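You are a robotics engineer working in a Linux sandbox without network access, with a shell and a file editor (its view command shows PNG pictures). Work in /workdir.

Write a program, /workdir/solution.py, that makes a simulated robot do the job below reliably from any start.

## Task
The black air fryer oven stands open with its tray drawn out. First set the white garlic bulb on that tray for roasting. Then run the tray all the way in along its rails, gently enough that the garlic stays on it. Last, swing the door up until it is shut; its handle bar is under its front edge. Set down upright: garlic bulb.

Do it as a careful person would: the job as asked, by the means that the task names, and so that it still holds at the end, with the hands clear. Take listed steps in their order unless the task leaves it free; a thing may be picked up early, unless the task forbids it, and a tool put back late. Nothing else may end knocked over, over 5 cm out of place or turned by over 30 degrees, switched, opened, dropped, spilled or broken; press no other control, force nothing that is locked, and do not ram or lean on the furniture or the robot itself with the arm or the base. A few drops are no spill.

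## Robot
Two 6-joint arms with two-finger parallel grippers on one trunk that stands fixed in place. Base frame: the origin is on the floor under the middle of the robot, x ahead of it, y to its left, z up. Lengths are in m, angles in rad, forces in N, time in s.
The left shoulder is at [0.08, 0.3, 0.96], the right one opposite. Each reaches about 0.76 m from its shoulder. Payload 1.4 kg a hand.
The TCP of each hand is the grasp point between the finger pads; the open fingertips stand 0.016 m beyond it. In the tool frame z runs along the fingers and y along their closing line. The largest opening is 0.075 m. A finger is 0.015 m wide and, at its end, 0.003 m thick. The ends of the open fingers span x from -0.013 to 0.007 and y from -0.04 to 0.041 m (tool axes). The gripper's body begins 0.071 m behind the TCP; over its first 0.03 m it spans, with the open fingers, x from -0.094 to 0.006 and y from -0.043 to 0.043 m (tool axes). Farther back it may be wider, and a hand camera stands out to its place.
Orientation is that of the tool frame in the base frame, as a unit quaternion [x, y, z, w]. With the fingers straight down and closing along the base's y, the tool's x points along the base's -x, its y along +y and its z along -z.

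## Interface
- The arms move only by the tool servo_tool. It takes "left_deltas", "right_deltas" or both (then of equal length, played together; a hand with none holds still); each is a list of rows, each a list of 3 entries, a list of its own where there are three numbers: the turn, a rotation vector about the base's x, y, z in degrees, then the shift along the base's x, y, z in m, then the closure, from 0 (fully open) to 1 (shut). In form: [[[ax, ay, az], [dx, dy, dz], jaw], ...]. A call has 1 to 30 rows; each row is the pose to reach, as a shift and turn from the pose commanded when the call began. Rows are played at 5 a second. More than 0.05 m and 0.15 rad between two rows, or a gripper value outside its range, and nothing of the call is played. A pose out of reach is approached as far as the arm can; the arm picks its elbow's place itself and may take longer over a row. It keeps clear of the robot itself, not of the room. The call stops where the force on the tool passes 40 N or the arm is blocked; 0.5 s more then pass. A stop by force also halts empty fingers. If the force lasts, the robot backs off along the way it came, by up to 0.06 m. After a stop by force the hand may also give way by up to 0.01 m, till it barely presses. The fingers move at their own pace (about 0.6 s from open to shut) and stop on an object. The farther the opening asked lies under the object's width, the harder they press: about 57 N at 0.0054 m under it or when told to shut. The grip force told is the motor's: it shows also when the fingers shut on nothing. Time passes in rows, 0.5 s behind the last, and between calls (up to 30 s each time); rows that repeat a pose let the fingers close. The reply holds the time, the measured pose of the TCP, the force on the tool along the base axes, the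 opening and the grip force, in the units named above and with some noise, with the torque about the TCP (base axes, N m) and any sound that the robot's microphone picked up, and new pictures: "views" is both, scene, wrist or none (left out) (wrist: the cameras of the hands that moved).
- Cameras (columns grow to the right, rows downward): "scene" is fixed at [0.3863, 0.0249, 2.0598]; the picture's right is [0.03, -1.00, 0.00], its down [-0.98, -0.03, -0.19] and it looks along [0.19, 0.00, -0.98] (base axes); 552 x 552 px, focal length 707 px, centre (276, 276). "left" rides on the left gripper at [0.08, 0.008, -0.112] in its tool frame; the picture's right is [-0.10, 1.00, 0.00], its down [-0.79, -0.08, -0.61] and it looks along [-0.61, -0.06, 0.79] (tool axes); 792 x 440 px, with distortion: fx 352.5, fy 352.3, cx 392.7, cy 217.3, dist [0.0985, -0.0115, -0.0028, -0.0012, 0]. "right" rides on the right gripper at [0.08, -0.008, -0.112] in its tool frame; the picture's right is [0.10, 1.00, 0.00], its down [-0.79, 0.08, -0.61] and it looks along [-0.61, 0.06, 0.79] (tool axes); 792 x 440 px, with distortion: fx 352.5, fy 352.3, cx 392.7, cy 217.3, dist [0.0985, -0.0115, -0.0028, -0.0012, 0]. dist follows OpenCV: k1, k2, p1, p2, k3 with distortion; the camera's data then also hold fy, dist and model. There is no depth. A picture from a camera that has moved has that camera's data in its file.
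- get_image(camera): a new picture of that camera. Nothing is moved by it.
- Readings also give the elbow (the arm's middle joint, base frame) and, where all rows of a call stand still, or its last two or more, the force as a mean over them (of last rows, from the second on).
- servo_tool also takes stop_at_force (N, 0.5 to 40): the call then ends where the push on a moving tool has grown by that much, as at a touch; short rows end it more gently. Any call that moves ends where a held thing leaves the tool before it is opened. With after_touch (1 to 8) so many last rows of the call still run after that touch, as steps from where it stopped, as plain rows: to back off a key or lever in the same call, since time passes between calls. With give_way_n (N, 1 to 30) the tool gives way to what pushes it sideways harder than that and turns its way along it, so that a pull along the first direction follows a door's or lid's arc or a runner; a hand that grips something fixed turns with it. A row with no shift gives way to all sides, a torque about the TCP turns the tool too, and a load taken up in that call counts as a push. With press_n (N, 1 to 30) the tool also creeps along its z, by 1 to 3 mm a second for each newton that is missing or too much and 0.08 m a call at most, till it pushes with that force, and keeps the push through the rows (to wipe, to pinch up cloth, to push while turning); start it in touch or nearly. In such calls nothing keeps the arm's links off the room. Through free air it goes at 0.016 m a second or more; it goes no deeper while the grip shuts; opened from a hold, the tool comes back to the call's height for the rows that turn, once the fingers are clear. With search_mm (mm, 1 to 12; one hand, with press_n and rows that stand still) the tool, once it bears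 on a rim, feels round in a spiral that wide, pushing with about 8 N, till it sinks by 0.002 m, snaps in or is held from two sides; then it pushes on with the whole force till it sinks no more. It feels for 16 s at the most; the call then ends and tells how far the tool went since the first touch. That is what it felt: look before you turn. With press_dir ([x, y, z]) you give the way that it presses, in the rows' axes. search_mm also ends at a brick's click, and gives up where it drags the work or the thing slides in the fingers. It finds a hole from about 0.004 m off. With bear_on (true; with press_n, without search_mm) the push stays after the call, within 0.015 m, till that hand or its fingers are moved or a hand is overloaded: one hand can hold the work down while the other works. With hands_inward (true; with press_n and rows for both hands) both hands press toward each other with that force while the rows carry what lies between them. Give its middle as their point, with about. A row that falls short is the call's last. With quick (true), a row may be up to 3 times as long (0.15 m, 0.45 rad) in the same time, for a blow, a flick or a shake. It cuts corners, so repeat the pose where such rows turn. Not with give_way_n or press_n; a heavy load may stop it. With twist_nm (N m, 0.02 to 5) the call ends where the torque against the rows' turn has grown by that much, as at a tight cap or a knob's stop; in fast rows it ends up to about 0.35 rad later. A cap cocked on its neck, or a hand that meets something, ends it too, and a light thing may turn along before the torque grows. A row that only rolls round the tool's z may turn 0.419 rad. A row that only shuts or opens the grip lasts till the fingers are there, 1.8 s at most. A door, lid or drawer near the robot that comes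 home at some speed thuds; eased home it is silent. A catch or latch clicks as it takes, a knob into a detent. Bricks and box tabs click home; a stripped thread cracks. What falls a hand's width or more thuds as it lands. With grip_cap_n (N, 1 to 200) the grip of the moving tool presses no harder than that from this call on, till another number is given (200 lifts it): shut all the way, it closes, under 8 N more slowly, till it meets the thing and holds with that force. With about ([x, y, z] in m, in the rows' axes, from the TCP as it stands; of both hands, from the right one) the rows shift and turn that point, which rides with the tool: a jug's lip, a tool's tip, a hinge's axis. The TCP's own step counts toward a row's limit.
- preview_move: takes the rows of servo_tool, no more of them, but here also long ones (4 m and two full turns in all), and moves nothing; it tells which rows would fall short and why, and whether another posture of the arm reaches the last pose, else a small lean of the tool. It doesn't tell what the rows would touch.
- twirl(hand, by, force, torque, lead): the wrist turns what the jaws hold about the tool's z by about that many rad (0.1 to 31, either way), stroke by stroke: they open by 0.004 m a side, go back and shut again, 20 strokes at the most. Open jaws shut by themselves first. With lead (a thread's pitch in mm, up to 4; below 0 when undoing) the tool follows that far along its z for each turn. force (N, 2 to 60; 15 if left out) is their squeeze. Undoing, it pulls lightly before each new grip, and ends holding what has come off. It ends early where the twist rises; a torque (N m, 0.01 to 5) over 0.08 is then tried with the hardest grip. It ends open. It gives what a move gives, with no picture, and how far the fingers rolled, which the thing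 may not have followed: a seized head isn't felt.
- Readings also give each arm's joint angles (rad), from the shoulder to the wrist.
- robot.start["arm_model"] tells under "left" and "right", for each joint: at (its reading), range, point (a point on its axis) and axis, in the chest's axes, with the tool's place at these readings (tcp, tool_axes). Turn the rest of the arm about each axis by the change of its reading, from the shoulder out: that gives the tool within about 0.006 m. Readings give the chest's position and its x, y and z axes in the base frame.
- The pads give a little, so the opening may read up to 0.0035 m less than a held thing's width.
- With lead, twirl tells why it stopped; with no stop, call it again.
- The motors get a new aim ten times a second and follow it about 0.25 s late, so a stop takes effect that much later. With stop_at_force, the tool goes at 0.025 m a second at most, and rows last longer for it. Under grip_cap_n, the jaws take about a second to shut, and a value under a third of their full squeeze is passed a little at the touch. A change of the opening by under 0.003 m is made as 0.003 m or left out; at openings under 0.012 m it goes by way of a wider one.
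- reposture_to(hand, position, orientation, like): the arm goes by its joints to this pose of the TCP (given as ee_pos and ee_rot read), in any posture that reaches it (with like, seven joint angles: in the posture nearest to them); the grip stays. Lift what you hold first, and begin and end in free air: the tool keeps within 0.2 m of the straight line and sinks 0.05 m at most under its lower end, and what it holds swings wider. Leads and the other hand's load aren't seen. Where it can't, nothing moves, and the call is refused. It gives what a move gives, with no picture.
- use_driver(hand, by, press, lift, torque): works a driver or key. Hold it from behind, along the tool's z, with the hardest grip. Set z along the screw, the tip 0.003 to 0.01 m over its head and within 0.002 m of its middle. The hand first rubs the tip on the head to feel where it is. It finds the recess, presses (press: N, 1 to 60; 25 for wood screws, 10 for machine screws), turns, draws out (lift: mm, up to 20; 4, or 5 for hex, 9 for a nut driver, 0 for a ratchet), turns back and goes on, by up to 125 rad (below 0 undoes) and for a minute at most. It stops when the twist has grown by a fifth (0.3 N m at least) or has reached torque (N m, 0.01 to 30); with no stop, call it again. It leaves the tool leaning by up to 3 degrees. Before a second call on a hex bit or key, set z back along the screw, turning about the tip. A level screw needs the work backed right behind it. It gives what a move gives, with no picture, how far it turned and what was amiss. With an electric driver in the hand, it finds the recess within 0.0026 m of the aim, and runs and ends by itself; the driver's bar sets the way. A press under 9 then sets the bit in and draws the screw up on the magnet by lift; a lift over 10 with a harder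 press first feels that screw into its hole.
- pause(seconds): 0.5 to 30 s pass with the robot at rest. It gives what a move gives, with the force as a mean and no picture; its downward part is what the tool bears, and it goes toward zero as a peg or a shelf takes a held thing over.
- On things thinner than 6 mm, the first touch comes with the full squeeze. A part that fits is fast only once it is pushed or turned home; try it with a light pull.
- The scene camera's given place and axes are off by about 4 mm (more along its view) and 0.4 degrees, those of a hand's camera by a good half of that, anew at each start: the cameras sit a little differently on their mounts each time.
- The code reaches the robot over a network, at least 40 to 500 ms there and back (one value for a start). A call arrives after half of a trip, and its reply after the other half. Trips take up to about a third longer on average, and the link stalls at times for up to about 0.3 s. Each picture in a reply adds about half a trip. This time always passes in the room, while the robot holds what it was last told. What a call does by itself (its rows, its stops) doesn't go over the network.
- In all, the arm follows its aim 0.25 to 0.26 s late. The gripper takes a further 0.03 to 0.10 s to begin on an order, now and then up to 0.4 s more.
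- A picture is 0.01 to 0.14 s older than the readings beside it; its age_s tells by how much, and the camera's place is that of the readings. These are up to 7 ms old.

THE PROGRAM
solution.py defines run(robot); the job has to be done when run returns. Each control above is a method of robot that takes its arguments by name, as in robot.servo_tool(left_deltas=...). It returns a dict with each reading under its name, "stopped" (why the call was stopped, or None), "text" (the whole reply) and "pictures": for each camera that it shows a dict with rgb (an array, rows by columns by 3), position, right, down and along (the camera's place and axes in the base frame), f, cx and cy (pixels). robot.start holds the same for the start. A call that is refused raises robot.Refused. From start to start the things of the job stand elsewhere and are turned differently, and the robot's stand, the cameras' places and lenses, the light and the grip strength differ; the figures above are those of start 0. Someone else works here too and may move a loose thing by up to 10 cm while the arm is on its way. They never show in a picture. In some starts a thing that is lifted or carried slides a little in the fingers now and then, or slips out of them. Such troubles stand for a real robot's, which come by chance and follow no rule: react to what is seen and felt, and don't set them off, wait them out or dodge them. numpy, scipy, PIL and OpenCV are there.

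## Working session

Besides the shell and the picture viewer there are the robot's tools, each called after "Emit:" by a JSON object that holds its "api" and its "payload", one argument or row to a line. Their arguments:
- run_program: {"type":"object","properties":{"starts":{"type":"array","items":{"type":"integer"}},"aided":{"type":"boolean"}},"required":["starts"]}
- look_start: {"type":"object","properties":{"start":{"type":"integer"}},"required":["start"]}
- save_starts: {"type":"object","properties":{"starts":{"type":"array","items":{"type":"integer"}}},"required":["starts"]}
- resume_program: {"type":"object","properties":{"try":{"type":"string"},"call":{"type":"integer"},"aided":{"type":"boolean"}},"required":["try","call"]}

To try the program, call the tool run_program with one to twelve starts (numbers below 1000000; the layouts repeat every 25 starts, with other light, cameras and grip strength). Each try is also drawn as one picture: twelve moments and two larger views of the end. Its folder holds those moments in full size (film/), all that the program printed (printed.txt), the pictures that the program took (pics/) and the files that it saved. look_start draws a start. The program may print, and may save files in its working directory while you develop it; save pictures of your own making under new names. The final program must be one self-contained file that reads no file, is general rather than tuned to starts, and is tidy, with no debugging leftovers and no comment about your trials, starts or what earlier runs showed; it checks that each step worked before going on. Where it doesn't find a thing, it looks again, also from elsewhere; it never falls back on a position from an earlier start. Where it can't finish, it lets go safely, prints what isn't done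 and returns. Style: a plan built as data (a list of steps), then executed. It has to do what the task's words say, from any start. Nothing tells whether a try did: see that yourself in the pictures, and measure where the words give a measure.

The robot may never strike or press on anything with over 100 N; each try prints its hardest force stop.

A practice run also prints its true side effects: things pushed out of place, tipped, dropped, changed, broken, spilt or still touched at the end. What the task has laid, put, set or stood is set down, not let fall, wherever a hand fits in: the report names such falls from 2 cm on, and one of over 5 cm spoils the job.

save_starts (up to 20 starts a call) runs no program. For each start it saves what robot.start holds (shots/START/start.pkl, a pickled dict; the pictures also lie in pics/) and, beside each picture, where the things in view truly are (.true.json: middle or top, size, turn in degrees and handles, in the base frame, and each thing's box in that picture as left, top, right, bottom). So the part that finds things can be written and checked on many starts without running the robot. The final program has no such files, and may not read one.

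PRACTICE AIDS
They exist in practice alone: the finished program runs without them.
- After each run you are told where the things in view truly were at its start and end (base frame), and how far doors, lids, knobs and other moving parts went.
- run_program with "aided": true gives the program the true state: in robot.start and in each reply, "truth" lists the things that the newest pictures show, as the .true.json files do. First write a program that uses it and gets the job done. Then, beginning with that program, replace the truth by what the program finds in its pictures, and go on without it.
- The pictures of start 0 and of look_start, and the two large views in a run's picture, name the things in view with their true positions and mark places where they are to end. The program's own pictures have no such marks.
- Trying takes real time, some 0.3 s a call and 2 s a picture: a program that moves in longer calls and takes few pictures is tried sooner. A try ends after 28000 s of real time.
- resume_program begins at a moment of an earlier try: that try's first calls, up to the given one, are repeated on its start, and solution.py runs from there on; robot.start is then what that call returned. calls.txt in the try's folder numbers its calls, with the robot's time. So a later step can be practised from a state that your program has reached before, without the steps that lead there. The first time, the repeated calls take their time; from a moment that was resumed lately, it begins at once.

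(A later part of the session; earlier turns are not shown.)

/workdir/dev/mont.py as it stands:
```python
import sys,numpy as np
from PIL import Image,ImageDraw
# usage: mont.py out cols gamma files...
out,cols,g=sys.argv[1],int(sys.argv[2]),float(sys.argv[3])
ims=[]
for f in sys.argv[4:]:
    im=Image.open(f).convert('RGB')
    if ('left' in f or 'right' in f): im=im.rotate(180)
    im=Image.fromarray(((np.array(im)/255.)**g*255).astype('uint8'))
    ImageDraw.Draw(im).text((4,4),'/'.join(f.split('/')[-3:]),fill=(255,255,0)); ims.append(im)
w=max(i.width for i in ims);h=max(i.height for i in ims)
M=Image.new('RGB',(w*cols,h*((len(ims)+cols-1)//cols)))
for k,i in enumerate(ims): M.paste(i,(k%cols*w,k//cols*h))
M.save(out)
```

Emit:
{"api": "run_program", "payload": {
  "starts": [25,28,29,30,33,34,36,37,38,41,44,46],
  "aided": true
}}

```text
start 25: the program ran to its end; ended at 182 s after 108 calls; force stops 0; side effects: none; picture: runs/014_start25/film.png
truly, at the start (base frame, m): garlic bulb middle [0.638, -0.131, 0.943], turned 160.0 degrees; air fryer oven tray top [0.745, 0.17, 0.993], turned -90.0 degrees; air fryer oven tray middle [0.745, 0.17, 0.993], slid to 0.17 (shut 0.0, open 0.17); air fryer oven door middle [0.642, 0.17, 0.948], turned to 81.8 degrees (shut 0.0, open 88.0); fruit tartlet middle [0.53, 0.4, 0.933]; hulled strawberry middle [0.625, -0.208, 0.932], turned -180.0 degrees; snack tray middle [0.585, 0.43, 0.925], turned -176.0 degrees; fruit tartlet middle [0.55, 0.5, 0.933]; fruit tartlet middle [0.6, 0.43, 0.933]; fruit tartlet middle [0.63, 0.351, 0.932]; fruit tartlet middle [0.63, 0.51, 0.933]; can drawer middle [0.744, -0.11, 0.746], slid to 0.0 (shut 0.0, open 0.432)
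truly, at the end (base frame, m): air fryer oven tray middle [0.915, 0.17, 0.993], slid to 0.0 (shut 0.0, open 0.17); air fryer oven door middle [0.767, 0.17, 1.066], turned to 0.5 degrees (shut 0.0, open 88.0); fruit tartlet middle [0.53, 0.4, 0.933]; hulled strawberry middle [0.625, -0.208, 0.932], turned -180.0 degrees; snack tray middle [0.585, 0.43, 0.925], turned -176.0 degrees; fruit tartlet middle [0.63, 0.35, 0.933]; fruit tartlet middle [0.6, 0.43, 0.933]; fruit tartlet middle [0.55, 0.5, 0.933]; fruit tartlet middle [0.63, 0.51, 0.933]
truly, parts that move: air fryer oven tray slides from 0 (shut) to 170 (open) mm: 170 at the start, -0 to 170 on the way, 0 at the end; air fryer oven door turns from 0 (shut) to 88 (open) degrees: 81.8 at the start, -0 to 81.9 on the way, 0.5 at the end; can drawer slides from 0 (shut) to 432 (open) mm: 0 at the start, 0 to 0 on the way, 0 at the end; air fryer oven dial turns from 0 (shut) to 270 (open) degrees: 0 at the start, 0 to 0 on the way, 0 at the end; utensil top drawer slides from 0 (shut) to 432 (open) mm: 0 at the start, 0 to 0 on the way, 0 at the end
Trying to set the garlic upright on the tray: the garlic is not where it was.
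Done.

start 28: the program ran to its end; ended at 171 s after 95 calls; force stops 0; side effects: none; picture: runs/014_start28/film.png
truly, at the start (base frame, m): garlic bulb middle [0.654, -0.121, 0.943], turned -79.0 degrees; air fryer oven tray top [0.745, 0.12, 0.993], turned -90.0 degrees; air fryer oven tray middle [0.745, 0.12, 0.993], slid to 0.17 (shut 0.0, open 0.17); air fryer oven door middle [0.642, 0.12, 0.948], turned to 81.8 degrees (shut 0.0, open 88.0); fruit tartlet middle [0.53, 0.35, 0.933]; fruit tartlet middle [0.55, 0.45, 0.933]; snack tray middle [0.585, 0.38, 0.925], turned -176.0 degrees; fruit tartlet middle [0.6, 0.38, 0.933]; fruit tartlet middle [0.63, 0.301, 0.932]; hulled strawberry middle [0.728, -0.33, 0.932], turned -180.0 degrees; fruit tartlet middle [0.63, 0.46, 0.933]; can drawer middle [0.744, -0.16, 0.746], slid to 0.0 (shut 0.0, open 0.432)
truly, at the end (base frame, m): air fryer oven door middle [0.767, 0.12, 1.066], turned to 0.5 degrees (shut 0.0, open 88.0); fruit tartlet middle [0.53, 0.35, 0.933]; fruit tartlet middle [0.55, 0.45, 0.933]; snack tray middle [0.585, 0.38, 0.925], turned -176.0 degrees; fruit tartlet middle [0.6, 0.38, 0.933]; fruit tartlet middle [0.63, 0.3, 0.933]; fruit tartlet middle [0.63, 0.46, 0.933]; hulled strawberry middle [0.728, -0.33, 0.932], turned -180.0 degrees
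truly, parts that move: air fryer oven tray slides from 0 (shut) to 170 (open) mm: 170 at the start, -0 to 170 on the way, 0 at the end; air fryer oven door turns from 0 (shut) to 88 (open) degrees: 81.8 at the start, -0 to 81.9 on the way, 0.5 at the end; can drawer slides from 0 (shut) to 432 (open) mm: 0 at the start, 0 to 0 on the way, 0 at the end; air fryer oven dial turns from 0 (shut) to 270 (open) degrees: 0 at the start, 0 to 0 on the way, 0 at the end; utensil top drawer slides from 0 (shut) to 432 (open) mm: 0 at the start, 0 to 0 on the way, 0 at the end
Done.

start 29: the program ran to its end; ended at 167 s after 96 calls; force stops 0; side effects: none; picture: runs/014_start29/film.png
truly, at the start (base frame, m): garlic bulb middle [0.578, -0.167, 0.943], turned 118.0 degrees; air fryer oven tray top [0.745, 0.17, 0.993], turned -90.0 degrees; air fryer oven tray middle [0.745, 0.17, 0.993], slid to 0.17 (shut 0.0, open 0.17); air fryer oven door middle [0.642, 0.17, 0.948], turned to 81.8 degrees (shut 0.0, open 88.0); fruit tartlet middle [0.53, 0.4, 0.933]; snack tray middle [0.585, 0.43, 0.925], turned -176.0 degrees; hulled strawberry middle [0.708, -0.28, 0.932], turned -180.0 degrees; fruit tartlet middle [0.6, 0.43, 0.933]; fruit tartlet middle [0.63, 0.351, 0.932]; can drawer middle [0.744, -0.11, 0.746], slid to 0.0 (shut 0.0, open 0.432)
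truly, at the end (base frame, m): air fryer oven door middle [0.768, 0.17, 1.066], turned to 0.5 degrees (shut 0.0, open 88.0); fruit tartlet middle [0.53, 0.4, 0.933]; snack tray middle [0.585, 0.43, 0.925], turned -176.0 degrees; fruit tartlet middle [0.63, 0.35, 0.933]; fruit tartlet middle [0.6, 0.43, 0.933]; hulled strawberry middle [0.708, -0.28, 0.932], turned -180.0 degrees
truly, parts that move: air fryer oven tray slides from 0 (shut) to 170 (open) mm: 170 at the start, -0 to 170 on the way, 0 at the end; air fryer oven door turns from 0 (shut) to 88 (open) degrees: 81.8 at the start, -0 to 81.9 on the way, 0.5 at the end; can drawer slides from 0 (shut) to 432 (open) mm: 0 at the start, 0 to 0 on the way, 0 at the end; air fryer oven dial turns from 0 (shut) to 270 (open) degrees: 0 at the start, 0 to 0 on the way, 0 at the end; utensil top drawer slides from 0 (shut) to 432 (open) mm: 0 at the start, 0 to 0 on the way, 0 at the end
Trying to set the garlic upright on the tray: the fingers have no good hold of the garlic.
Done.

start 30: the program ran to its end; ended at 189 s after 97 calls; force stops 0; side effects: none; picture: runs/014_start30/film.png
truly, at the start (base frame, m): garlic bulb middle [0.69, -0.201, 0.943], turned 157.0 degrees; air fryer oven tray top [0.745, 0.17, 0.993], turned -90.0 degrees; air fryer oven tray middle [0.745, 0.17, 0.993], slid to 0.17 (shut 0.0, open 0.17); air fryer oven door middle [0.642, 0.17, 0.948], turned to 81.8 degrees (shut 0.0, open 88.0); hulled strawberry middle [0.625, -0.319, 0.932], turned -180.0 degrees; fruit tartlet middle [0.53, 0.4, 0.933]; snack tray middle [0.585, 0.43, 0.925], turned -176.0 degrees; fruit tartlet middle [0.6, 0.43, 0.933]; fruit tartlet middle [0.63, 0.351, 0.932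]; can drawer middle [0.744, -0.11, 0.746], slid to 0.0 (shut 0.0, open 0.432)
truly, at the end (base frame, m): air fryer oven door middle [0.768, 0.17, 1.066], turned to 0.5 degrees (shut 0.0, open 88.0); fruit tartlet middle [0.53, 0.4, 0.933]; hulled strawberry middle [0.625, -0.319, 0.932], turned -180.0 degrees; snack tray middle [0.585, 0.43, 0.925], turned -176.0 degrees; fruit tartlet middle [0.63, 0.35, 0.933]; fruit tartlet middle [0.6, 0.43, 0.933]
truly, parts that move: air fryer oven tray slides from 0 (shut) to 170 (open) mm: 170 at the start, -0 to 170 on the way, 0 at the end; air fryer oven door turns from 0 (shut) to 88 (open) degrees: 81.8 at the start, -0 to 81.9 on the way, 0.5 at the end; can drawer slides from 0 (shut) to 432 (open) mm: 0 at the start, 0 to 0 on the way, 0 at the end; air fryer oven dial turns from 0 (shut) to 270 (open) degrees: 0 at the start, 0 to 0 on the way, 0 at the end; utensil top drawer slides from 0 (shut) to 432 (open) mm: 0 at the start, 0 to 0 on the way, 0 at the end
Done.

start 33: the program ran to its end; ended at 194 s after 100 calls; force stops 0; side effects: none; picture: runs/014_start33/film.png
truly, at the start (base frame, m): garlic bulb middle [0.654, -0.155, 0.943], turned 156.0 degrees; air fryer oven tray top [0.745, 0.17, 0.993], turned -90.0 degrees; air fryer oven tray middle [0.745, 0.17, 0.993], slid to 0.17 (shut 0.0, open 0.17); air fryer oven door middle [0.642, 0.17, 0.948], turned to 81.8 degrees (shut 0.0, open 88.0); hulled strawberry middle [0.512, -0.28, 0.932], turned -180.0 degrees; fruit tartlet middle [0.53, 0.4, 0.933]; snack tray middle [0.585, 0.43, 0.925], turned -176.0 degrees; fruit tartlet middle [0.55, 0.5, 0.933]; fruit tartlet middle [0.6, 0.43, 0.933]; fruit tartlet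 middle [0.63, 0.351, 0.932]; fruit tartlet middle [0.63, 0.51, 0.933]; can drawer middle [0.744, -0.11, 0.746], slid to 0.0 (shut 0.0, open 0.432)
truly, at the end (base frame, m): air fryer oven tray middle [0.915, 0.17, 0.993], slid to 0.0 (shut 0.0, open 0.17); air fryer oven door middle [0.768, 0.17, 1.066], turned to 0.4 degrees (shut 0.0, open 88.0); hulled strawberry middle [0.512, -0.28, 0.932], turned -180.0 degrees; fruit tartlet middle [0.53, 0.4, 0.933]; snack tray middle [0.585, 0.43, 0.925], turned -176.0 degrees; fruit tartlet middle [0.63, 0.35, 0.933]; fruit tartlet middle [0.6, 0.43, 0.933]; fruit tartlet middle [0.55, 0.5, 0.933]; fruit tartlet middle [0.63, 0.51, 0.933]
truly, parts that move: air fryer oven tray slides from 0 (shut) to 170 (open) mm: 170 at the start, -0 to 170 on the way, 0 at the end; air fryer oven door turns from 0 (shut) to 88 (open) degrees: 81.8 at the start, -0 to 81.9 on the way, 0.4 at the end; can drawer slides from 0 (shut) to 432 (open) mm: 0 at the start, 0 to 0 on the way, 0 at the end; air fryer oven dial turns from 0 (shut) to 270 (open) degrees: 0 at the start, 0 to 0 on the way, 0 at the end; utensil top drawer slides from 0 (shut) to 432 (open) mm: 0 at the start, 0 to 0 on the way, 0 at the end
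Done.

start 34: the program ran to its end; ended at 160 s after 98 calls; force stops 0; side effects: none; picture: runs/014_start34/film.png
truly, at the start (base frame, m): garlic bulb middle [0.551, -0.259, 0.943], turned 28.0 degrees; air fryer oven tray top [0.745, 0.12, 0.993], turned -90.0 degrees; air fryer oven tray middle [0.745, 0.12, 0.993], slid to 0.17 (shut 0.0, open 0.17); air fryer oven door middle [0.642, 0.12, 0.948], turned to 81.8 degrees (shut 0.0, open 88.0); fruit tartlet middle [0.53, 0.35, 0.933]; hulled strawberry middle [0.663, -0.33, 0.932], turned -180.0 degrees; fruit tartlet middle [0.55, 0.45, 0.933]; snack tray middle [0.585, 0.38, 0.925], turned -176.0 degrees; fruit tartlet middle [0.6, 0.38, 0.933]; fruit tartlet middle [0.63, 0.301, 0.932]; can drawer middle [0.744, -0.16, 0.746], slid to 0.0 (shut 0.0, open 0.432)
truly, at the end (base frame, m): air fryer oven door middle [0.767, 0.12, 1.066], turned to 0.5 degrees (shut 0.0, open 88.0); fruit tartlet middle [0.53, 0.35, 0.933]; snack tray middle [0.585, 0.38, 0.925], turned -176.0 degrees; fruit tartlet middle [0.55, 0.45, 0.933]; fruit tartlet middle [0.6, 0.38, 0.933]; fruit tartlet middle [0.63, 0.3, 0.933]; hulled strawberry middle [0.663, -0.33, 0.932], turned -180.0 degrees
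truly, parts that move: air fryer oven tray slides from 0 (shut) to 170 (open) mm: 170 at the start, -0 to 170 on the way, 0 at the end; air fryer oven door turns from 0 (shut) to 88 (open) degrees: 81.8 at the start, -0 to 81.9 on the way, 0.5 at the end; can drawer slides from 0 (shut) to 432 (open) mm: 0 at the start, 0 to 0 on the way, 0 at the end; air fryer oven dial turns from 0 (shut) to 270 (open) degrees: 0 at the start, 0 to 0 on the way, 0 at the end; utensil top drawer slides from 0 (shut) to 432 (open) mm: 0 at the start, 0 to 0 on the way, 0 at the end
Done.

start 36: the program ran to its end; ended at 324 s after 168 calls; force stops 0; side effects: none; picture: runs/014_start36/film.png
truly, at the start (base frame, m): garlic bulb middle [0.62, -0.141, 0.943], turned -139.0 degrees; air fryer oven tray top [0.695, 0.12, 0.993], turned -90.0 degrees; air fryer oven tray middle [0.695, 0.12, 0.993], slid to 0.17 (shut 0.0, open 0.17); air fryer oven door middle [0.592, 0.12, 0.948], turned to 81.8 degrees (shut 0.0, open 88.0); fruit tartlet middle [0.48, 0.35, 0.933]; hulled strawberry middle [0.511, -0.33, 0.932], turned -180.0 degrees; snack tray middle [0.535, 0.38, 0.925], turned -176.0 degrees; fruit tartlet middle [0.5, 0.45, 0.933]; fruit tartlet middle [0.55, 0.38, 0.933]; fruit tartlet middle [0.58, 0.301, 0.932]; fruit tartlet middle [0.58, 0.46, 0.933]; utensil top drawer middle [0.694, 0.377, 0.743], slid to 0.0 (shut 0.0, open 0.432); can drawer middle [0.694, -0.16, 0.746], slid to 0.0 (shut 0.0, open 0.432)
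truly, at the end (base frame, m): air fryer oven door middle [0.717, 0.12, 1.066], turned to 0.5 degrees (shut 0.0, open 88.0); fruit tartlet middle [0.479, 0.35, 0.933]; hulled strawberry middle [0.511, -0.33, 0.932], turned -180.0 degrees; snack tray middle [0.534, 0.38, 0.925], turned -176.0 degrees; fruit tartlet middle [0.55, 0.38, 0.933]; fruit tartlet middle [0.5, 0.45, 0.933]; fruit tartlet middle [0.58, 0.3, 0.933]; fruit tartlet middle [0.58, 0.46, 0.933]; air fryer oven dial middle [0.719, 0.21, 1.245], turned to 0.0 degrees (shut 0.0, open 270.0)
truly, parts that move: air fryer oven tray slides from 0 (shut) to 170 (open) mm: 170 at the start, -0 to 170 on the way, 0 at the end; air fryer oven door turns from 0 (shut) to 88 (open) degrees: 81.8 at the start, 0 to 81.9 on the way, 0.5 at the end; utensil top drawer slides from 0 (shut) to 432 (open) mm: 0 at the start, 0 to 0 on the way, 0 at the end; can drawer slides from 0 (shut) to 432 (open) mm: 0 at the start, 0 to 0 on the way, 0 at the end; air fryer oven dial turns from 0 (shut) to 270 (open) degrees: 0 at the start, 0 to 0 on the way, 0 at the end
Trying to set the garlic upright on the tray: the garlic slipped from the fingers.
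Trying to set the garlic upright on the tray: the garlic slipped from the fingers.
Trying to set the garlic upright on the tray: the garlic is not where it was.
Done.

start 37: the program ran to its end; ended at 403 s after 139 calls; force stops 0; side effects: none; picture: runs/014_start37/film.png
truly, at the start (base frame, m): garlic bulb middle [0.659, -0.124, 0.943], turned 3.0 degrees; air fryer oven tray top [0.745, 0.17, 0.993], turned -90.0 degrees; air fryer oven tray middle [0.745, 0.17, 0.993], slid to 0.17 (shut 0.0, open 0.17); air fryer oven door middle [0.642, 0.17, 0.948], turned to 81.8 degrees (shut 0.0, open 88.0); hulled strawberry middle [0.567, -0.28, 0.932], turned -180.0 degrees; fruit tartlet middle [0.53, 0.4, 0.933]; snack tray middle [0.585, 0.43, 0.925], turned -176.0 degrees; fruit tartlet middle [0.6, 0.43, 0.933]; fruit tartlet middle [0.63, 0.351, 0.932]; fruit tartlet middle [0.63, 0.51, 0.933]; can drawer middle [0.744, -0.11, 0.746], slid to 0.0 (shut 0.0, open 0.432)
truly, at the end (base frame, m): garlic bulb middle [0.572, -0.103, 0.943], turned 9.0 degrees; air fryer oven tray top [0.745, 0.17, 0.993], turned -90.0 degrees; air fryer oven tray middle [0.745, 0.17, 0.993], slid to 0.17 (shut 0.0, open 0.17); air fryer oven door middle [0.642, 0.17, 0.948], turned to 81.8 degrees (shut 0.0, open 88.0); hulled strawberry middle [0.567, -0.28, 0.932], turned -180.0 degrees; can drawer middle [0.744, -0.11, 0.746], slid to 0.0 (shut 0.0, open 0.432)
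truly, parts that move: air fryer oven tray slides from 0 (shut) to 170 (open) mm: 170 at the start, 170 to 170 on the way, 170 at the end; air fryer oven door turns from 0 (shut) to 88 (open) degrees: 81.8 at the start, 81.8 to 81.8 on the way, 81.8 at the end; can drawer slides from 0 (shut) to 432 (open) mm: 0 at the start, 0 to 0 on the way, 0 at the end
Trying to set the garlic upright on the tray: the garlic is not where it was.
Trying to set the garlic upright on the tray: the garlic is not where it was.
Trying to set the garlic upright on the tray: the garlic is not where it was.
Trying to set the garlic upright on the tray: the garlic is not where it was.
Trying to set the garlic upright on the tray: the garlic is not where it was.
Trying to set the garlic upright on the tray: the garlic is not where it was.
Trying to set the garlic upright on the tray: the garlic is not where it was.
Trying to set the garlic upright on the tray: the garlic is not where it was.
Trying to set the garlic upright on the tray: the garlic is not where it was.
Trying to set the garlic upright on the tray: the garlic is not where it was.
Trying to set the garlic upright on the tray: the garlic is not where it was.
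Trying to set the garlic upright on the tray: the garlic is not where it was.
Trying to set the garlic upright on the tray: the garlic is not where it was.
Not done: set the garlic upright on the tray; run the tray all the way in; swing the door shut; take the hands clear

start 38: the program ran to its end; ended at 155 s after 79 calls; force stops 0; side effects: none; picture: runs/014_start38/film.png
truly, at the start (base frame, m): garlic bulb middle [0.528, -0.202, 0.943], turned 167.0 degrees; air fryer oven tray top [0.695, 0.02, 0.993], turned -90.0 degrees; air fryer oven tray middle [0.695, 0.02, 0.993], slid to 0.17 (shut 0.0, open 0.17); air fryer oven door middle [0.592, 0.02, 0.948], turned to 81.8 degrees (shut 0.0, open 88.0); fruit tartlet middle [0.48, 0.25, 0.933]; fruit tartlet middle [0.5, 0.35, 0.933]; hulled strawberry middle [0.496, -0.43, 0.932], turned -180.0 degrees; snack tray middle [0.535, 0.28, 0.925], turned -176.0 degrees; fruit tartlet middle [0.55, 0.28, 0.933]; fruit tartlet middle [0.58, 0.36, 0.933]; fruit tartlet middle [0.58, 0.201, 0.932]; can drawer middle [0.694, -0.26, 0.746], slid to 0.0 (shut 0.0, open 0.432); utensil top drawer middle [0.694, 0.277, 0.743], slid to 0.0 (shut 0.0, open 0.432)
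truly, at the end (base frame, m): air fryer oven door middle [0.718, 0.02, 1.066], turned to 0.3 degrees (shut 0.0, open 88.0); fruit tartlet middle [0.48, 0.25, 0.933]; fruit tartlet middle [0.5, 0.35, 0.933]; snack tray middle [0.535, 0.28, 0.925], turned -176.0 degrees; fruit tartlet middle [0.55, 0.28, 0.933]; hulled strawberry middle [0.496, -0.43, 0.932], turned -180.0 degrees; fruit tartlet middle [0.58, 0.36, 0.933]; fruit tartlet middle [0.58, 0.2, 0.933]
truly, parts that move: air fryer oven tray slides from 0 (shut) to 170 (open) mm: 170 at the start, -0 to 170 on the way, 0 at the end; air fryer oven door turns from 0 (shut) to 88 (open) degrees: 81.8 at the start, 0 to 81.9 on the way, 0.3 at the end; can drawer slides from 0 (shut) to 432 (open) mm: 0 at the start, 0 to 0 on the way, 0 at the end; utensil top drawer slides from 0 (shut) to 432 (open) mm: 0 at the start, 0 to 0 on the way, 0 at the end; air fryer oven dial turns from 0 (shut) to 270 (open) degrees: 0 at the start, 0 to 0 on the way, 0 at the end
Trying to set the garlic upright on the tray: the garlic is not where it was.
Done.

start 41: the program ran to its end; ended at 162 s after 92 calls; force stops 0; side effects: none; picture: runs/014_start41/film.png
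truly, at the start (base frame, m): garlic bulb middle [0.631, -0.217, 0.943], turned -24.0 degrees; air fryer oven tray top [0.695, 0.12, 0.993], turned -90.0 degrees; air fryer oven tray middle [0.695, 0.12, 0.993], slid to 0.17 (shut 0.0, open 0.17); air fryer oven door middle [0.592, 0.12, 0.948], turned to 81.8 degrees (shut 0.0, open 88.0); hulled strawberry middle [0.487, -0.33, 0.932], turned -180.0 degrees; snack tray middle [0.535, 0.38, 0.925], turned -176.0 degrees; fruit tartlet middle [0.58, 0.301, 0.932]; utensil top drawer middle [0.694, 0.377, 0.743], slid to 0.0 (shut 0.0, open 0.432); can drawer middle [0.694, -0.16, 0.746], slid to 0.0 (shut 0.0, open 0.432)
truly, at the end (base frame, m): air fryer oven tray middle [0.865, 0.12, 0.993], slid to 0.0 (shut 0.0, open 0.17); air fryer oven door middle [0.718, 0.12, 1.066], turned to 0.3 degrees (shut 0.0, open 88.0); hulled strawberry middle [0.487, -0.33, 0.932], turned -180.0 degrees; snack tray middle [0.535, 0.38, 0.925], turned -176.0 degrees; fruit tartlet middle [0.58, 0.3, 0.933]; air fryer oven dial middle [0.719, 0.21, 1.245], turned to 0.0 degrees (shut 0.0, open 270.0)
truly, parts that move: air fryer oven tray slides from 0 (shut) to 170 (open) mm: 170 at the start, -0 to 170 on the way, 0 at the end; air fryer oven door turns from 0 (shut) to 88 (open) degrees: 81.8 at the start, -0 to 81.9 on the way, 0.3 at the end; utensil top drawer slides from 0 (shut) to 432 (open) mm: 0 at the start, 0 to 0 on the way, 0 at the end; can drawer slides from 0 (shut) to 432 (open) mm: 0 at the start, 0 to 0 on the way, 0 at the end; air fryer oven dial turns from 0 (shut) to 270 (open) degrees: 0 at the start, 0 to 0 on the way, 0 at the end
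Done.

start 44: the program ran to its end; ended at 224 s after 119 calls; force stops 0; side effects: none; picture: runs/014_start44/film.png
truly, at the start (base frame, m): garlic bulb middle [0.745, -0.131, 0.943], turned -63.0 degrees; air fryer oven tray top [0.745, 0.17, 0.993], turned -90.0 degrees; air fryer oven tray middle [0.745, 0.17, 0.993], slid to 0.17 (shut 0.0, open 0.17); air fryer oven door middle [0.642, 0.17, 0.948], turned to 81.8 degrees (shut 0.0, open 88.0); fruit tartlet middle [0.53, 0.4, 0.933]; hulled strawberry middle [0.625, -0.198, 0.932], turned -180.0 degrees; snack tray middle [0.585, 0.43, 0.925], turned -176.0 degrees; fruit tartlet middle [0.55, 0.5, 0.933]; fruit tartlet middle [0.6, 0.43, 0.933]; fruit tartlet middle [0.63, 0.351, 0.932]; fruit tartlet middle [0.63, 0.51, 0.933]; can drawer middle [0.744, -0.11, 0.746], slid to 0.0 (shut 0.0, open 0.432)
truly, at the end (base frame, m): air fryer oven door middle [0.767, 0.17, 1.066], turned to 0.5 degrees (shut 0.0, open 88.0); fruit tartlet middle [0.53, 0.4, 0.933]; hulled strawberry middle [0.625, -0.198, 0.932], turned -180.0 degrees; snack tray middle [0.585, 0.43, 0.925], turned -176.0 degrees; fruit tartlet middle [0.6, 0.43, 0.933]; fruit tartlet middle [0.63, 0.35, 0.933]; fruit tartlet middle [0.55, 0.5, 0.933]; fruit tartlet middle [0.63, 0.51, 0.933]
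truly, parts that move: air fryer oven tray slides from 0 (shut) to 170 (open) mm: 170 at the start, -0 to 170 on the way, 0 at the end; air fryer oven door turns from 0 (shut) to 88 (open) degrees: 81.8 at the start, 0.1 to 81.9 on the way, 0.5 at the end; can drawer slides from 0 (shut) to 432 (open) mm: 0 at the start, 0 to 0 on the way, 0 at the end; air fryer oven dial turns from 0 (shut) to 270 (open) degrees: 0 at the start, 0 to 0 on the way, 0 at the end; utensil top drawer slides from 0 (shut) to 432 (open) mm: 0 at the start, 0 to 0 on the way, 0 at the end
Trying to set the garlic upright on the tray: the garlic slipped from the fingers.
Done.

start 46: the program ran to its end; ended at 215 s after 107 calls; force stops 0; side effects: none; picture: runs/014_start46/film.png
truly, at the start (base frame, m): garlic bulb middle [0.564, -0.195, 0.943], turned -170.0 degrees; air fryer oven tray top [0.745, 0.07, 0.993], turned -90.0 degrees; air fryer oven tray middle [0.745, 0.07, 0.993], slid to 0.17 (shut 0.0, open 0.17); air fryer oven door middle [0.642, 0.07, 0.948], turned to 81.8 degrees (shut 0.0, open 88.0); fruit tartlet middle [0.53, 0.3, 0.933]; fruit tartlet middle [0.55, 0.4, 0.933]; hulled strawberry middle [0.625, -0.44, 0.932], turned -180.0 degrees; snack tray middle [0.585, 0.33, 0.925], turned -176.0 degrees; fruit tartlet middle [0.6, 0.33, 0.933]; fruit tartlet middle [0.63, 0.251, 0.932]; fruit tartlet middle [0.63, 0.41, 0.933]; can drawer middle [0.744, -0.21, 0.746], slid to 0.0 (shut 0.0, open 0.432)
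truly, at the end (base frame, m): air fryer oven door middle [0.768, 0.07, 1.066], turned to 0.4 degrees (shut 0.0, open 88.0); fruit tartlet middle [0.53, 0.3, 0.933]; fruit tartlet middle [0.55, 0.4, 0.933]; snack tray middle [0.585, 0.33, 0.925], turned -176.0 degrees; fruit tartlet middle [0.6, 0.33, 0.933]; fruit tartlet middle [0.63, 0.25, 0.933]; fruit tartlet middle [0.63, 0.41, 0.933]; hulled strawberry middle [0.625, -0.44, 0.932], turned -180.0 degrees
truly, parts that move: air fryer oven tray slides from 0 (shut) to 170 (open) mm: 170 at the start, -0 to 170 on the way, 0 at the end; air fryer oven door turns from 0 (shut) to 88 (open) degrees: 81.8 at the start, -0 to 81.9 on the way, 0.4 at the end; can drawer slides from 0 (shut) to 432 (open) mm: 0 at the start, 0 to 0 on the way, 0 at the end; air fryer oven dial turns from 0 (shut) to 270 (open) degrees: 0 at the start, 0 to 0 on the way, 0 at the end; utensil top drawer slides from 0 (shut) to 432 (open) mm: 0 at the start, 0 to 0 on the way, 0 at the end
Trying to set the garlic upright on the tray: the garlic is not where it was.
Done.
```

```bash
cd /workdir/runs; for s in 37 29 36 44; do echo "== $s"; grep -v '^    c' 014_start$s/notes.txt | grep -v -E '\] (down|push|in|swing|sight|bar) ' | cut -c1-260 | head -42; done
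```

```text
== 37
[3] survey [-117.  -292.9   21. ] 0.703 [([0.659, -0.124, 0.943], 0)]
[3] carry right 0.014 0.006 [16.7 42.   0. ] [-2.  0.  5.] [-209. -270.   21.] [21.7 42.   0. ] 0.0
[5] pick right tilt [-1.1 -0.5  0.1] miss [ 2.  -4.1  1. ] off [-2.   4.1 -1. ] 0.652 [15.1 41.3 -1.6] [([0.659, -0.124, 0.943], 0)]
[5] carry! right 0.014 0.006 [16.7 42.   0. ] [-2.  0.  5.] [-209. -270.   21.] [21.7 42.   0. ] 0.0
[7] pick right tilt [-1.1 -0.5  0.1] miss [ 1.3 -2.5 -0.4] off [-3.3  6.5 -0.6] 0.657 [17.1 42.3 -0.2] [([0.659, -0.124, 0.943], 0)]
[12] pick right tilt [-1.1 -0.5  0.1] miss [ 1.1 -0.7  1. ] off [-4.4  7.2 -1.6] 0.516 [16.9 42.4  0. ] [([0.659, -0.124, 0.943], 0)]
[13] grasp [-1.1 -0.5  6.3]
[14] gripped [ 0.9 -0.   7.8] 0.047
[29] survey [-204.3 -271.2   21. ] 0.709 [([0.572, -0.103, 0.943], 0)]
[29] carry left 0.014 0.012 [-14.  34.  -0.] [-2.  0.  5.] [-83.  50. 100.] [-7.1 34.   0. ] 0.0
[31] pick left tilt [ 8.1 -3.7  0.7] miss [ 21.  -32.4  17.4] off [-21.   32.4 -17.4] 0.153 [-7.9 31.4  9.4] [([0.572, -0.103, 0.943], 0)]
[31] TROUBLE the garlic is not where it was
[33] survey [-204.5 -271.2   21. ] 0.709 [([0.572, -0.103, 0.943], 0)]
[37] lies [(0, 0, 0.597), (123, 10, 0.512), (123, 0, 0.499), (60, -170, 0.489), (123, 20, 0.487), (123, -10, 0.481), (60, 180, 0.476), (0, 0, 0.597)]
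[37] inspect right [np.float64(-26.6), np.float64(53.4)] 0.0 0.0 0.597 [-0.7  2.8 -0.8] [([0.572, -0.103, 0.943], 0)]
[37] carry left 0.014 0.012 [-14.1  34.   -0. ] [-2.  0.  5.] [-83.  50. 100.] [-7.1 34.   0. ] 0.0
[40] pick left tilt [ 8.1 -4.6  1.3] miss [ 11.4 -24.2  20.7] off [-11.4  24.2 -20.7] 0.151 [-13.8  32.4  -0.4] [([0.572, -0.103, 0.943], 0)]
[40] TROUBLE the garlic is not where it was
[42] survey [-204.5 -271.3   21. ] 0.709 [([0.572, -0.103, 0.943], 0)]
[46] lies [(0, 0, 0.598), (123, 10, 0.491), (123, -60, 0.477), (123, 0, 0.474), (123, 20, 0.473), (123, -50, 0.468), (60, -170, 0.466), (0, 0, 0.598)]
[46] inspect right [np.float64(-26.6), np.float64(53.4)] 0.0 0.0 0.598 [ 0.9  4.3 -0.6] [([0.572, -0.103, 0.943], 0)]
[46] carry left 0.014 0.012 [-14.1  34.   -0. ] [-2.  0.  5.] [-83.  50. 100.] [-7.1 34.   0. ] 0.0
[49] pick left tilt [ 8.  -4.5  1.3] miss [ 31.8 -31.   19.6] off [-31.8  31.  -19.6] 0.148 [-14.4  33.6  -0.8] [([0.572, -0.103, 0.943], 0)]
[49] TROUBLE the garlic is not where it was
[51] survey [-204.4 -271.3   21. ] 0.708 [([0.572, -0.103, 0.943], 0)]
[55] lies [(0, 0, 0.6), (123, 10, 0.508), (123, 0, 0.494), (123, 20, 0.486), (123, -60, 0.484), (123, -50, 0.481), (60, -170, 0.478), (0, 0, 0.6)]
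[55] inspect right [np.float64(-26.6), np.float64(53.4)] 0.0 0.0 0.6 [ 0.6  3.9 -0.1] [([0.572, -0.103, 0.943], 0)]
[55] carry left 0.014 0.012 [-14.1  34.   -0. ] [-2.  0.  5.] [-83.  50. 100.] [-7.1 34.   0. ] 0.0
[58] pick left tilt [ 8.1 -4.7  1.4] miss [  9.9 -22.4  20.4] off [ -9.9  22.4 -20.4] 0.136 [-14.5  33.2  -0.7] [([0.572, -0.103, 0.943], 0)]
[58] TROUBLE the garlic is not where it was
[60] survey [-204.5 -271.3   21. ] 0.708 [([0.572, -0.103, 0.943], 0)]
[64] lies [(0, 0, 0.596), (123, 10, 0.518), (123, 0, 0.501), (123, 20, 0.49), (123, -50, 0.489), (60, -170, 0.489), (123, -10, 0.486), (0, 0, 0.596)]
[64] inspect right [np.float64(-26.6), np.float64(53.4)] 0.0 0.0 0.596 [ 1.4  5.4 -0.9] [([0.572, -0.103, 0.943], 0)]
[64] carry left 0.014 0.012 [-14.1  34.   -0. ] [-2.  0.  5.] [-83.  50. 100.] [-7.1 34.   0. ] 0.0
[67] pick left tilt [ 8.  -4.2  1.4] miss [ 27.  -29.   19.1] off [-27.   29.  -19.1] 0.134 [-14.8  34.   -1.1] [([0.572, -0.103, 0.943], 0)]
[67] TROUBLE the garlic is not where it was
[69] survey [-204.3 -271.3   21. ] 0.708 [([0.572, -0.103, 0.943], 0)]
[73] lies [(0, 0, 0.604), (123, 10, 0.52), (123, 0, 0.499), (123, 20, 0.492), (123, -10, 0.487), (60, -170, 0.487), (123, -20, 0.483), (0, 0, 0.604)]
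[73] inspect right [np.float64(-26.6), np.float64(53.4)] 0.0 0.0 0.604 [ 0.3  5.1 -0.9] [([0.572, -0.103, 0.943], 0)]
[73] carry left 0.014 0.012 [-14.1  34.    0. ] [-2.  0.  5.] [-83.  50. 100.] [-7.1 34.   0. ] 0.0
[76] pick left tilt [ 8.  -4.6  1.4] miss [ 19.9 -26.9  17.5] off [-19.9  26.9 -17.5] 0.111 [-14.4  33.   -0.6] [([0.572, -0.103, 0.943], 0)]
[76] TROUBLE the garlic is not where it was
== 29
[3] survey [-196.7 -336.4   21. ] 0.701 [([0.578, -0.167, 0.943], 0)]
[3] carry left 0.013 0.009 [-25.8  26.    0. ] [-2.  0.  5.] [-68.   50.  101.1] [-15.7  32.   -0. ] 6.0
[5] pick left tilt [0.3 2.  1.5] miss [-2.1 -6.3  8. ] off [ 2.1  6.3 -8. ] 0.526 [-24.3  27.7  -0.8] [([0.578, -0.167, 0.943], 0)]
[5] carry! left 0.013 0.008 [-25.8  24.    0. ] [-2.  0.  5.] [-68.   50.  101.5] [-15.7  32.   -0. ] 8.0
[7] pick left tilt [0.3 2.  1.5] miss [0.9 3.6 0.7] off [ 1.2  2.7 -8.7] 0.528 [-25.8  24.3   0.3] [([0.578, -0.167, 0.943], 0)]
[10] pick left tilt [0.3 2.  1.5] miss [ 3.4 -2.8  1.9] off [ -2.3   5.4 -10.6] 0.273 [-25.8  23.8   0. ] [([0.578, -0.167, 0.943], 0)]
[12] grasp [-3.   0.2  4.4]
[13] gripped [-10.5   0.    3.1] 0.051
[17] TROUBLE the fingers have no good hold of the garlic
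[19] survey [-195.7 -336.7   21. ] 0.7 [([0.579, -0.167, 0.943], 0)]
[23] lies [(0, 0, 0.553), (123, -10, 0.505), (123, 0, 0.504), (60, 180, 0.497), (123, -20, 0.495), (123, 10, 0.487), (123, 20, 0.479), (0, 0, 0.553)]
[23] inspect right [np.float64(-41.2), np.float64(30.8)] 0.0 0.0 0.553 [-4.7  1.7  3.1] [([0.579, -0.167, 0.943], 0)]
[23] carry left 0.013 0.008 [-25.8  24.    0. ] [-2.  0.  5.] [-68.   50.  101.5] [-6.7 32.   0. ] 8.0
[26] pick left tilt [0.4 2.1 1. ] miss [-5.4 -2.2 -2.2] off [ 6.   6.  -7.8] 0.52 [-25.6  24.1  -0. ] [([0.579, -0.167, 0.943], 0)]
[26] carry! left 0.013 0.009 [-25.8  26.    0. ] [-2.  0.  5.] [-68.    0.  101.1] [-11.1  32.   -0. ] 6.0
[29] pick left tilt [0.4 2.1 1. ] miss [3.8 1.5 0.7] off [ 2.2  4.5 -8.5] 0.536 [-26.5  25.9  -0.2] [([0.579, -0.167, 0.943], 0)]
[32] pick left tilt [0.4 2.1 1. ] miss [ 8.3 -5.2  3.8] off [ -6.2   9.7 -12.3] 0.289 [-25.8  25.6  -0.2] [([0.579, -0.167, 0.943], 0)]
[33] grasp [0.4 0.1 5.6]
[34] gripped [0.5 0.  5.5] 0.049
[49] lies [(0, 0, 0.657), (60, -10, 0.565), (60, -20, 0.558), (90, -170, 0.549), (60, 150, 0.549), (60, -170, 0.534), (123, -10, 0.527), (0, 0, 0.657)]
[49] inspect left [np.float64(-11.1), np.float64(-11.1)] 0.0 0.0 0.657 [-8.3 -0.4 -6.2] [([0.701, 0.164, 1.023], 0)]
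[70] inside [ 78.3  -5.  101.2] 0.338 [([0.871, 0.164, 1.023], 0)] [0.0]
  HEARD ['heard: click']
[95] door [0.5]
== 36
[3] survey [-103.8 -261.5   21. ] 0.72 [([0.62, -0.141, 0.943], 0)]
[3] carry right 0.014 0.006 [16.6 42.   0. ] [-2.  0.  5.] [-189. -270.   21.] [18.6 42.   0. ] 0.0
[5] pick right tilt [ 2.1  1.7 -2.3] miss [-0.5 -4.6  1.9] off [ 0.5  4.6 -1.9] 0.621 [15.9 42.9  3.5] [([0.62, -0.141, 0.943], 0)]
[5] carry! right 0.014 0.006 [16.6 42.   0. ] [-2.  0.  5.] [-189. -270.   21.] [18.6 42.   0. ] 0.0
[8] pick right tilt [ 2.1  1.7 -2.3] miss [ 0.2 -0.4  0.5] off [ 0.3  5.  -2.4] 0.635 [16.9 42.4  0.1] [([0.62, -0.141, 0.943], 0)]
[11] pick right tilt [ 2.1  1.7 -2.3] miss [2.  0.2 0.3] off [-1.8  4.8 -2.7] 0.539 [17.  42.3  0. ] [([0.62, -0.141, 0.943], 0)]
[11] grasp [-1.5 -1.   4.6]
[12] gripped [ 2.6 -0.   4.1] 0.05
[27] survey [-186.  -267.9   21. ] 0.72 [([0.538, -0.148, 0.943], 0)]
[27] carry left 0.014 0.013 [-42.7  40.    0. ] [-2.  0.  5.] [-68.  50. 100.] [-11.6  40.    0. ] 0.0
[29] pick left tilt [ 1.8 -3.  -1.7] miss [ 9.1 -3.4  1.6] off [-9.1  3.4 -1.6] 0.619 [-40.9  38.4   4.4] [([0.538, -0.148, 0.943], 0)]
[29] carry left 0.014 0.012 [-10.7  30.   -0. ] [-2.  0.  5.] [-53.    0.  100.4] [-15.7  32.    0. ] 2.0
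[31] pick left tilt [ 2.3 -2.1 -1.2] miss [1.3 0.5 2.9] off [-10.4   2.9  -4.5] 0.602 [-10.3  31.2   0.7] [([0.538, -0.148, 0.943], 0)]
[31] carry! left 0.014 0.012 [-10.7  30.   -0. ] [-2.  0.  5.] [-53.    0.  100.4] [-15.7  32.    0. ] 2.0
[34] pick left tilt [ 2.3 -2.1 -1.2] miss [ 2.7  1.2 -0.2] off [-13.1   1.6  -4.3] 0.549 [-10.2  29.8  -0.2] [([0.538, -0.148, 0.943], 0)]
[37] pick left tilt [ 2.3 -2.1 -1.2] miss [-4.6  2.7 -3. ] off [-8.6 -1.1 -1.3] 0.255 [-10.4  30.   -0. ] [([0.538, -0.148, 0.943], 0)]
[37] grasp [-1.8  1.5  4.6]
[38] gripped [0.4 0.  1.7] 0.046
[46] TROUBLE the garlic slipped from the fingers
[48] survey [-181.2 -267.3   21. ] 0.713 [([0.543, -0.147, 0.943], 0)]
[52] lies [(0, 0, 0.587), (123, 20, 0.48), (123, 10, 0.477), (60, -170, 0.462), (123, 0, 0.457), (60, -160, 0.456), (123, -10, 0.453), (0, 0, 0.587)]
[52] inspect right [np.float64(-21.4), np.float64(58.6)] 0.0 0.0 0.587 [ 2.   4.9 -1. ] [([0.543, -0.147, 0.943], 0)]
[52] carry left 0.014 0.011 [-10.4  28.    0. ] [-2.  0.  5.] [-53.    0.  100.8] [-15.7  32.    0. ] 4.0
[55] pick left tilt [ 2.3 -2.1 -1. ] miss [-1.5 -2.9  2.6] off [-10.7   2.7  -4.3] 0.586 [-10.4  27.9  -0.7] [([0.543, -0.147, 0.943], 0)]
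[55] carry! left 0.014 0.011 [-10.4  28.    0. ] [-2.  0.  5.] [-53.    0.  100.8] [-15.7  32.    0. ] 4.0
[57] pick left tilt [ 2.3 -2.1 -1. ] miss [3.7 1.  0.2] off [-14.4   1.6  -4.6] 0.552 [-10.   28.2   0.6] [([0.543, -0.147, 0.943], 0)]
[60] pick left tilt [ 2.3 -2.1 -1. ] miss [ 4.  -2.7  0. ] off [-18.4   4.3  -4.6] 0.255 [-10.4  27.7  -0. ] [([0.543, -0.147, 0.943], 0)]
[60] grasp [-3.4 -2.   5. ]
[61] gripped [-2.1 -0.   3.2] 0.049
[69] TROUBLE the garlic slipped from the fingers
[71] survey [-187.3 -315.1   21. ] 0.7 [([0.537, -0.195, 0.943], 0)]
[75] lies [(0, 0, 0.601), (123, -10, 0.476), (123, -20, 0.471), (123, 10, 0.467), (123, 0, 0.465), (123, 20, 0.46), (123, -80, 0.455), (0, 0, 0.601)]
[75] inspect right [np.float64(-50.5), np.float64(37.5)] 0.0 0.0 0.601 [ 3.7  2.  -2. ] [([0.537, -0.195, 0.943], 0)]
[75] carry left 0.013 0.008 [-21.7  24.    0. ] [-2.  0.  5.] [-53.   50.  101.5] [-11.3  32.    0. ] 8.0
[78] pick left tilt [ 2.4 -2.4 -1.4] miss [-7.1 -0.1 -0.6] off [-8.3  3.7 -3.5] 0.515 [-21.4  24.    0.2] [([0.537, -0.195, 0.943], 0)]
[78] carry! left 0.014 0.01 [-21.7  24.    0. ] [-2.  0.  5.] [-53.    0.  101.5] [-15.7  32.    0. ] 8.0
[81] pick left tilt [ 2.4 -2.4 -1.4] miss [6.4 0.3 1.1] off [-14.7   3.4  -4.6] 0.506 [-21.6  24.4   0.3] [([0.537, -0.195, 0.943], 0)]
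[84] pick left tilt [ 2.4 -2.4 -1.4] miss [ 0.6 -0.8 -0.1] off [-15.3   4.2  -4.5] 0.2 [-22.1  23.4  -0.5] [([0.537, -0.195, 0.943], 0)]
[85] TROUBLE the garlic is not where it was
[87] survey [-187.3 -315.2   21. ] 0.7 [([0.537, -0.195, 0.943], 0)]
[91] lies [(0, 0, 0.591), (123, -10, 0.466), (123, -20, 0.462), (123, 10, 0.455), (123, -70, 0.453), (90, -20, 0.453), (123, 0, 0.453), (0, 0, 0.591)]
[91] inspect right [np.float64(-50.5), np.float64(37.5)] 0.0 0.0 0.591 [ 4.2  3.9 -3.4] [([0.537, -0.195, 0.943], 0)]
== 44
[3] survey [ -24.9 -298.6   21. ] 0.69 [([0.745, -0.131, 0.943], 0)]
[3] carry right 0.001 -0.025 [ 5. 32.  0.] [3. 0. 8.] [-209. -270.   21.] [20.7 32.   0. ] 0.0
[5] pick right tilt [ 0.2  4.4 -3.1] miss [-4.2  5.4  0.6] off [ 4.2 -5.4 -0.6] 0.617 [ 2.3 35.6  1. ] [([0.745, -0.131, 0.943], 0)]
[5] carry! right 0.005 -0.012 [ 5. 32.  0.] [ 6.  0. 11.] [-209. -270.   21.] [20.7 32.   0. ] 0.0
[7] pick right tilt [ 0.2  4.4 -3.1] miss [0.1 3.6 2.1] off [ 4.1 -9.  -2.8] 0.615 [ 4.3 33.  -0.5] [([0.745, -0.131, 0.943], 0)]
[10] pick right tilt [ 0.2  4.4 -3.1] miss [1.2 0.4 1.6] off [ 2.9 -9.4 -4.4] 0.379 [ 5.5 31.4  0.2] [([0.745, -0.131, 0.943], 0)]
[10] grasp [ 4.1 -1.  11.7]
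[11] gripped [ 2.6 -0.   9.1] 0.046
[16] TROUBLE the garlic slipped from the fingers
[18] survey [ -62.7 -298.    21. ] 0.718 [([0.707, -0.13, 0.943], 0)]
[22] lies [(0, 0, 0.588), (123, 10, 0.529), (123, 20, 0.521), (60, -170, 0.515), (123, 0, 0.504), (60, 180, 0.496), (90, -170, 0.493), (0, 0, 0.588)]
[22] inspect right [np.float64(-18.2), np.float64(45.8)] 0.0 0.0 0.588 [ 2.4 14.   1.5] [([0.707, -0.13, 0.943], 0)]
[22] carry right 0.011 0.003 [13.8 38.  -0. ] [-2.  0.  5.] [-209. -270.   21.] [20.7 38.  -0. ] 0.0
[24] pick right tilt [ 0.5  3.4 -0.1] miss [3.7 9.1 0.6] off [  0.1 -18.4  -5. ] 0.622 [12.4 39.7 -1.3] [([0.707, -0.13, 0.943], 0)]
[24] carry! right 0.011 0.003 [13.8 38.  -0. ] [-2.  0.  5.] [-209. -270.   21.] [20.7 38.  -0. ] 0.0
[27] pick right tilt [ 0.5  3.4 -0.1] miss [-3.1  0.8  0.3] off [  3.2 -19.2  -5.3] 0.629 [13.7 37.4  0.3] [([0.707, -0.13, 0.943], 0)]
[30] pick right tilt [ 0.5  3.4 -0.1] miss [1.1 1.8 0.8] off [  2. -21.  -6.] 0.472 [13.8 38.   0.1] [([0.707, -0.13, 0.943], 0)]
[30] grasp [-2.3  0.9  4.5]
[31] gripped [-3.4  0.   2. ] 0.047
[47] survey [-205.  -266.8   21. ] 0.692 [([0.565, -0.098, 0.943], 0)]
[47] carry left 0.014 0.012 [-15.5  34.    0. ] [-2.  0.  5.] [-83.   0. 100.] [-13.1  34.   -0. ] 0.0
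[49] pick left tilt [-2.1  0.6 -0.1] miss [8.  6.7 1.9] off [-8.  -6.7 -1.9] 0.609 [-17.3  34.5  -3.1] [([0.565, -0.098, 0.943], 0)]
[49] carry! left 0.014 0.012 [-15.5  34.    0. ] [-2.  0.  5.] [-83.  50. 100.] [-8.6 34.   0. ] 0.0
[52] pick left tilt [-2.1  0.6 -0.1] miss [ 2.9  1.3 -0.3] off [-10.9  -8.   -1.6] 0.602 [-15.2  34.2   0.6] [([0.565, -0.098, 0.943], 0)]
[55] pick left tilt [-2.1  0.6 -0.1] miss [ 0.3 -1.   0.1] off [-11.3  -7.   -1.7] 0.378 [-15.4  33.7  -0.1] [([0.565, -0.098, 0.943], 0)]
[55] grasp [-3.  -2.2  5.8]
[56] gripped [-2.  -0.   4.3] 0.051
[72] lies [(0, 0, 0.613), (60, 170, 0.485), (90, 170, 0.48), (123, 0, 0.478), (60, 160, 0.476), (123, -20, 0.471), (90, 160, 0.468), (0, 0, 0.613)]
[72] inspect left [np.float64(-24.6), np.float64(7.4)] 0.0 0.0 0.613 [-3.6 -0.4 -0.1] [([0.696, 0.218, 1.023], 0)]
[94] inside [100.5  48.5 101.4] 0.348 [([0.865, 0.218, 1.023], 0)] [0.0]
  HEARD ['heard: click']
[118] door [0.5]
```

```bash
cd /workdir/runs; python3 ../dev/mont.py /tmp/m.png 2 1 014_start37/ov_031_pick.jpg 014_start37/ov_040_pick.jpg 014_start36/ov_084_pick.jpg 014_start29/ov_010_pick.jpg 014_start29/ov_032_pick.jpg 014_start36/ov_037_pick.jpg; grep '^    c' 014_start37/notes.txt | sed -n 28,42p | cut -c1-200
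```

```text
    c28 r t47.0 n12 d[-182.9 -159.1   48.2] j0.00 -> [ 336.5 -281.8 1032.7] F[1.7, 1.7, 1.5] w0.0747 g0.0  
    c29 r t48.0 n1 d[0. 0. 0.] j0.00 -> [ 336.4 -281.7 1032.7] F[1.1, 1.9, 1.9] w0.0747 g0.1  
    c30 l t52.2 n12 d[ 156.8 -357.6  -35.2] j0.00 -> [488.3 -78.1 999.4] F[-5.9, 7.8, -3.2] w0.0751 g0.0  
    c31 l t53.2 n1 d[0. 0. 0.] j0.00 -> [488.3 -78.1 999.6] F[-2.9, 5.2, -1.1] w0.0751 g0.1  
    c32 l t56.7 n12 d[-166.8  335.3   31.5] j0.00 -> [ 324.2  255.1 1030.8] F[2.8, -1.2, 1.6] w0.0751 g0.0  
    c33 r t57.8 n1 d[0. 0. 0.] j0.00 -> [ 336.2 -282.  1032.2] F[0.1, 0.6, 1.4] w0.0747 g0.1  
    c34 r t61.5 n12 d[141.8 228.7 -35.6] j0.00 -> [473.4 -54.3 997.5] F[-5.3, -6.1, -3.2] w0.0747 g0.0  
    c35 r t62.5 n1 d[0. 0. 0.] j0.00 -> [473.8 -53.9 997.4] F[-4.1, -4.3, -1.5] w0.0747 g0.0  
    c36 r t68.5 n24 d[  33.3 -136.5    2.8] j0.00 -> [ 508.1 -189.5  994.7] F[3.1, 0.6, 0.5] w0.0747 g0.1  
    c37 r t69.5 n1 d[0. 0. 0.] j0.00 -> [ 508.  -189.4  994.8] F[3.0, 0.6, 0.6] w0.0747 g0.1  
    c38 r t78.4 n12 d[-175.5  -93.2   32.6] j0.00 -> [ 334.5 -284.5 1032.9] F[2.7, -0.7, 2.6] w0.0747 g0.1  
    c39 l t81.6 n12 d[ 157.6 -355.   -33.1] j0.00 -> [474.7 -95.7 998.9] F[-6.6, 7.1, -3.2] w0.0751 g0.0  
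    c40 l t82.7 n1 d[0. 0. 0.] j0.00 -> [474.6 -95.9 999. ] F[-4.6, 4.7, -2.0] w0.0751 g0.0  
    c41 l t86.4 n12 d[-160.1  354.2   32. ] j0.00 -> [ 317.5  255.9 1026.9] F[0.0, 0.5, -0.4] w0.0751 g0.0  
    c42 r t87.4 n1 d[0. 0. 0.] j0.00 -> [ 334.3 -285.  1032.5] F[1.7, 0.2, 0.8] w0.0747 g0.0  
```

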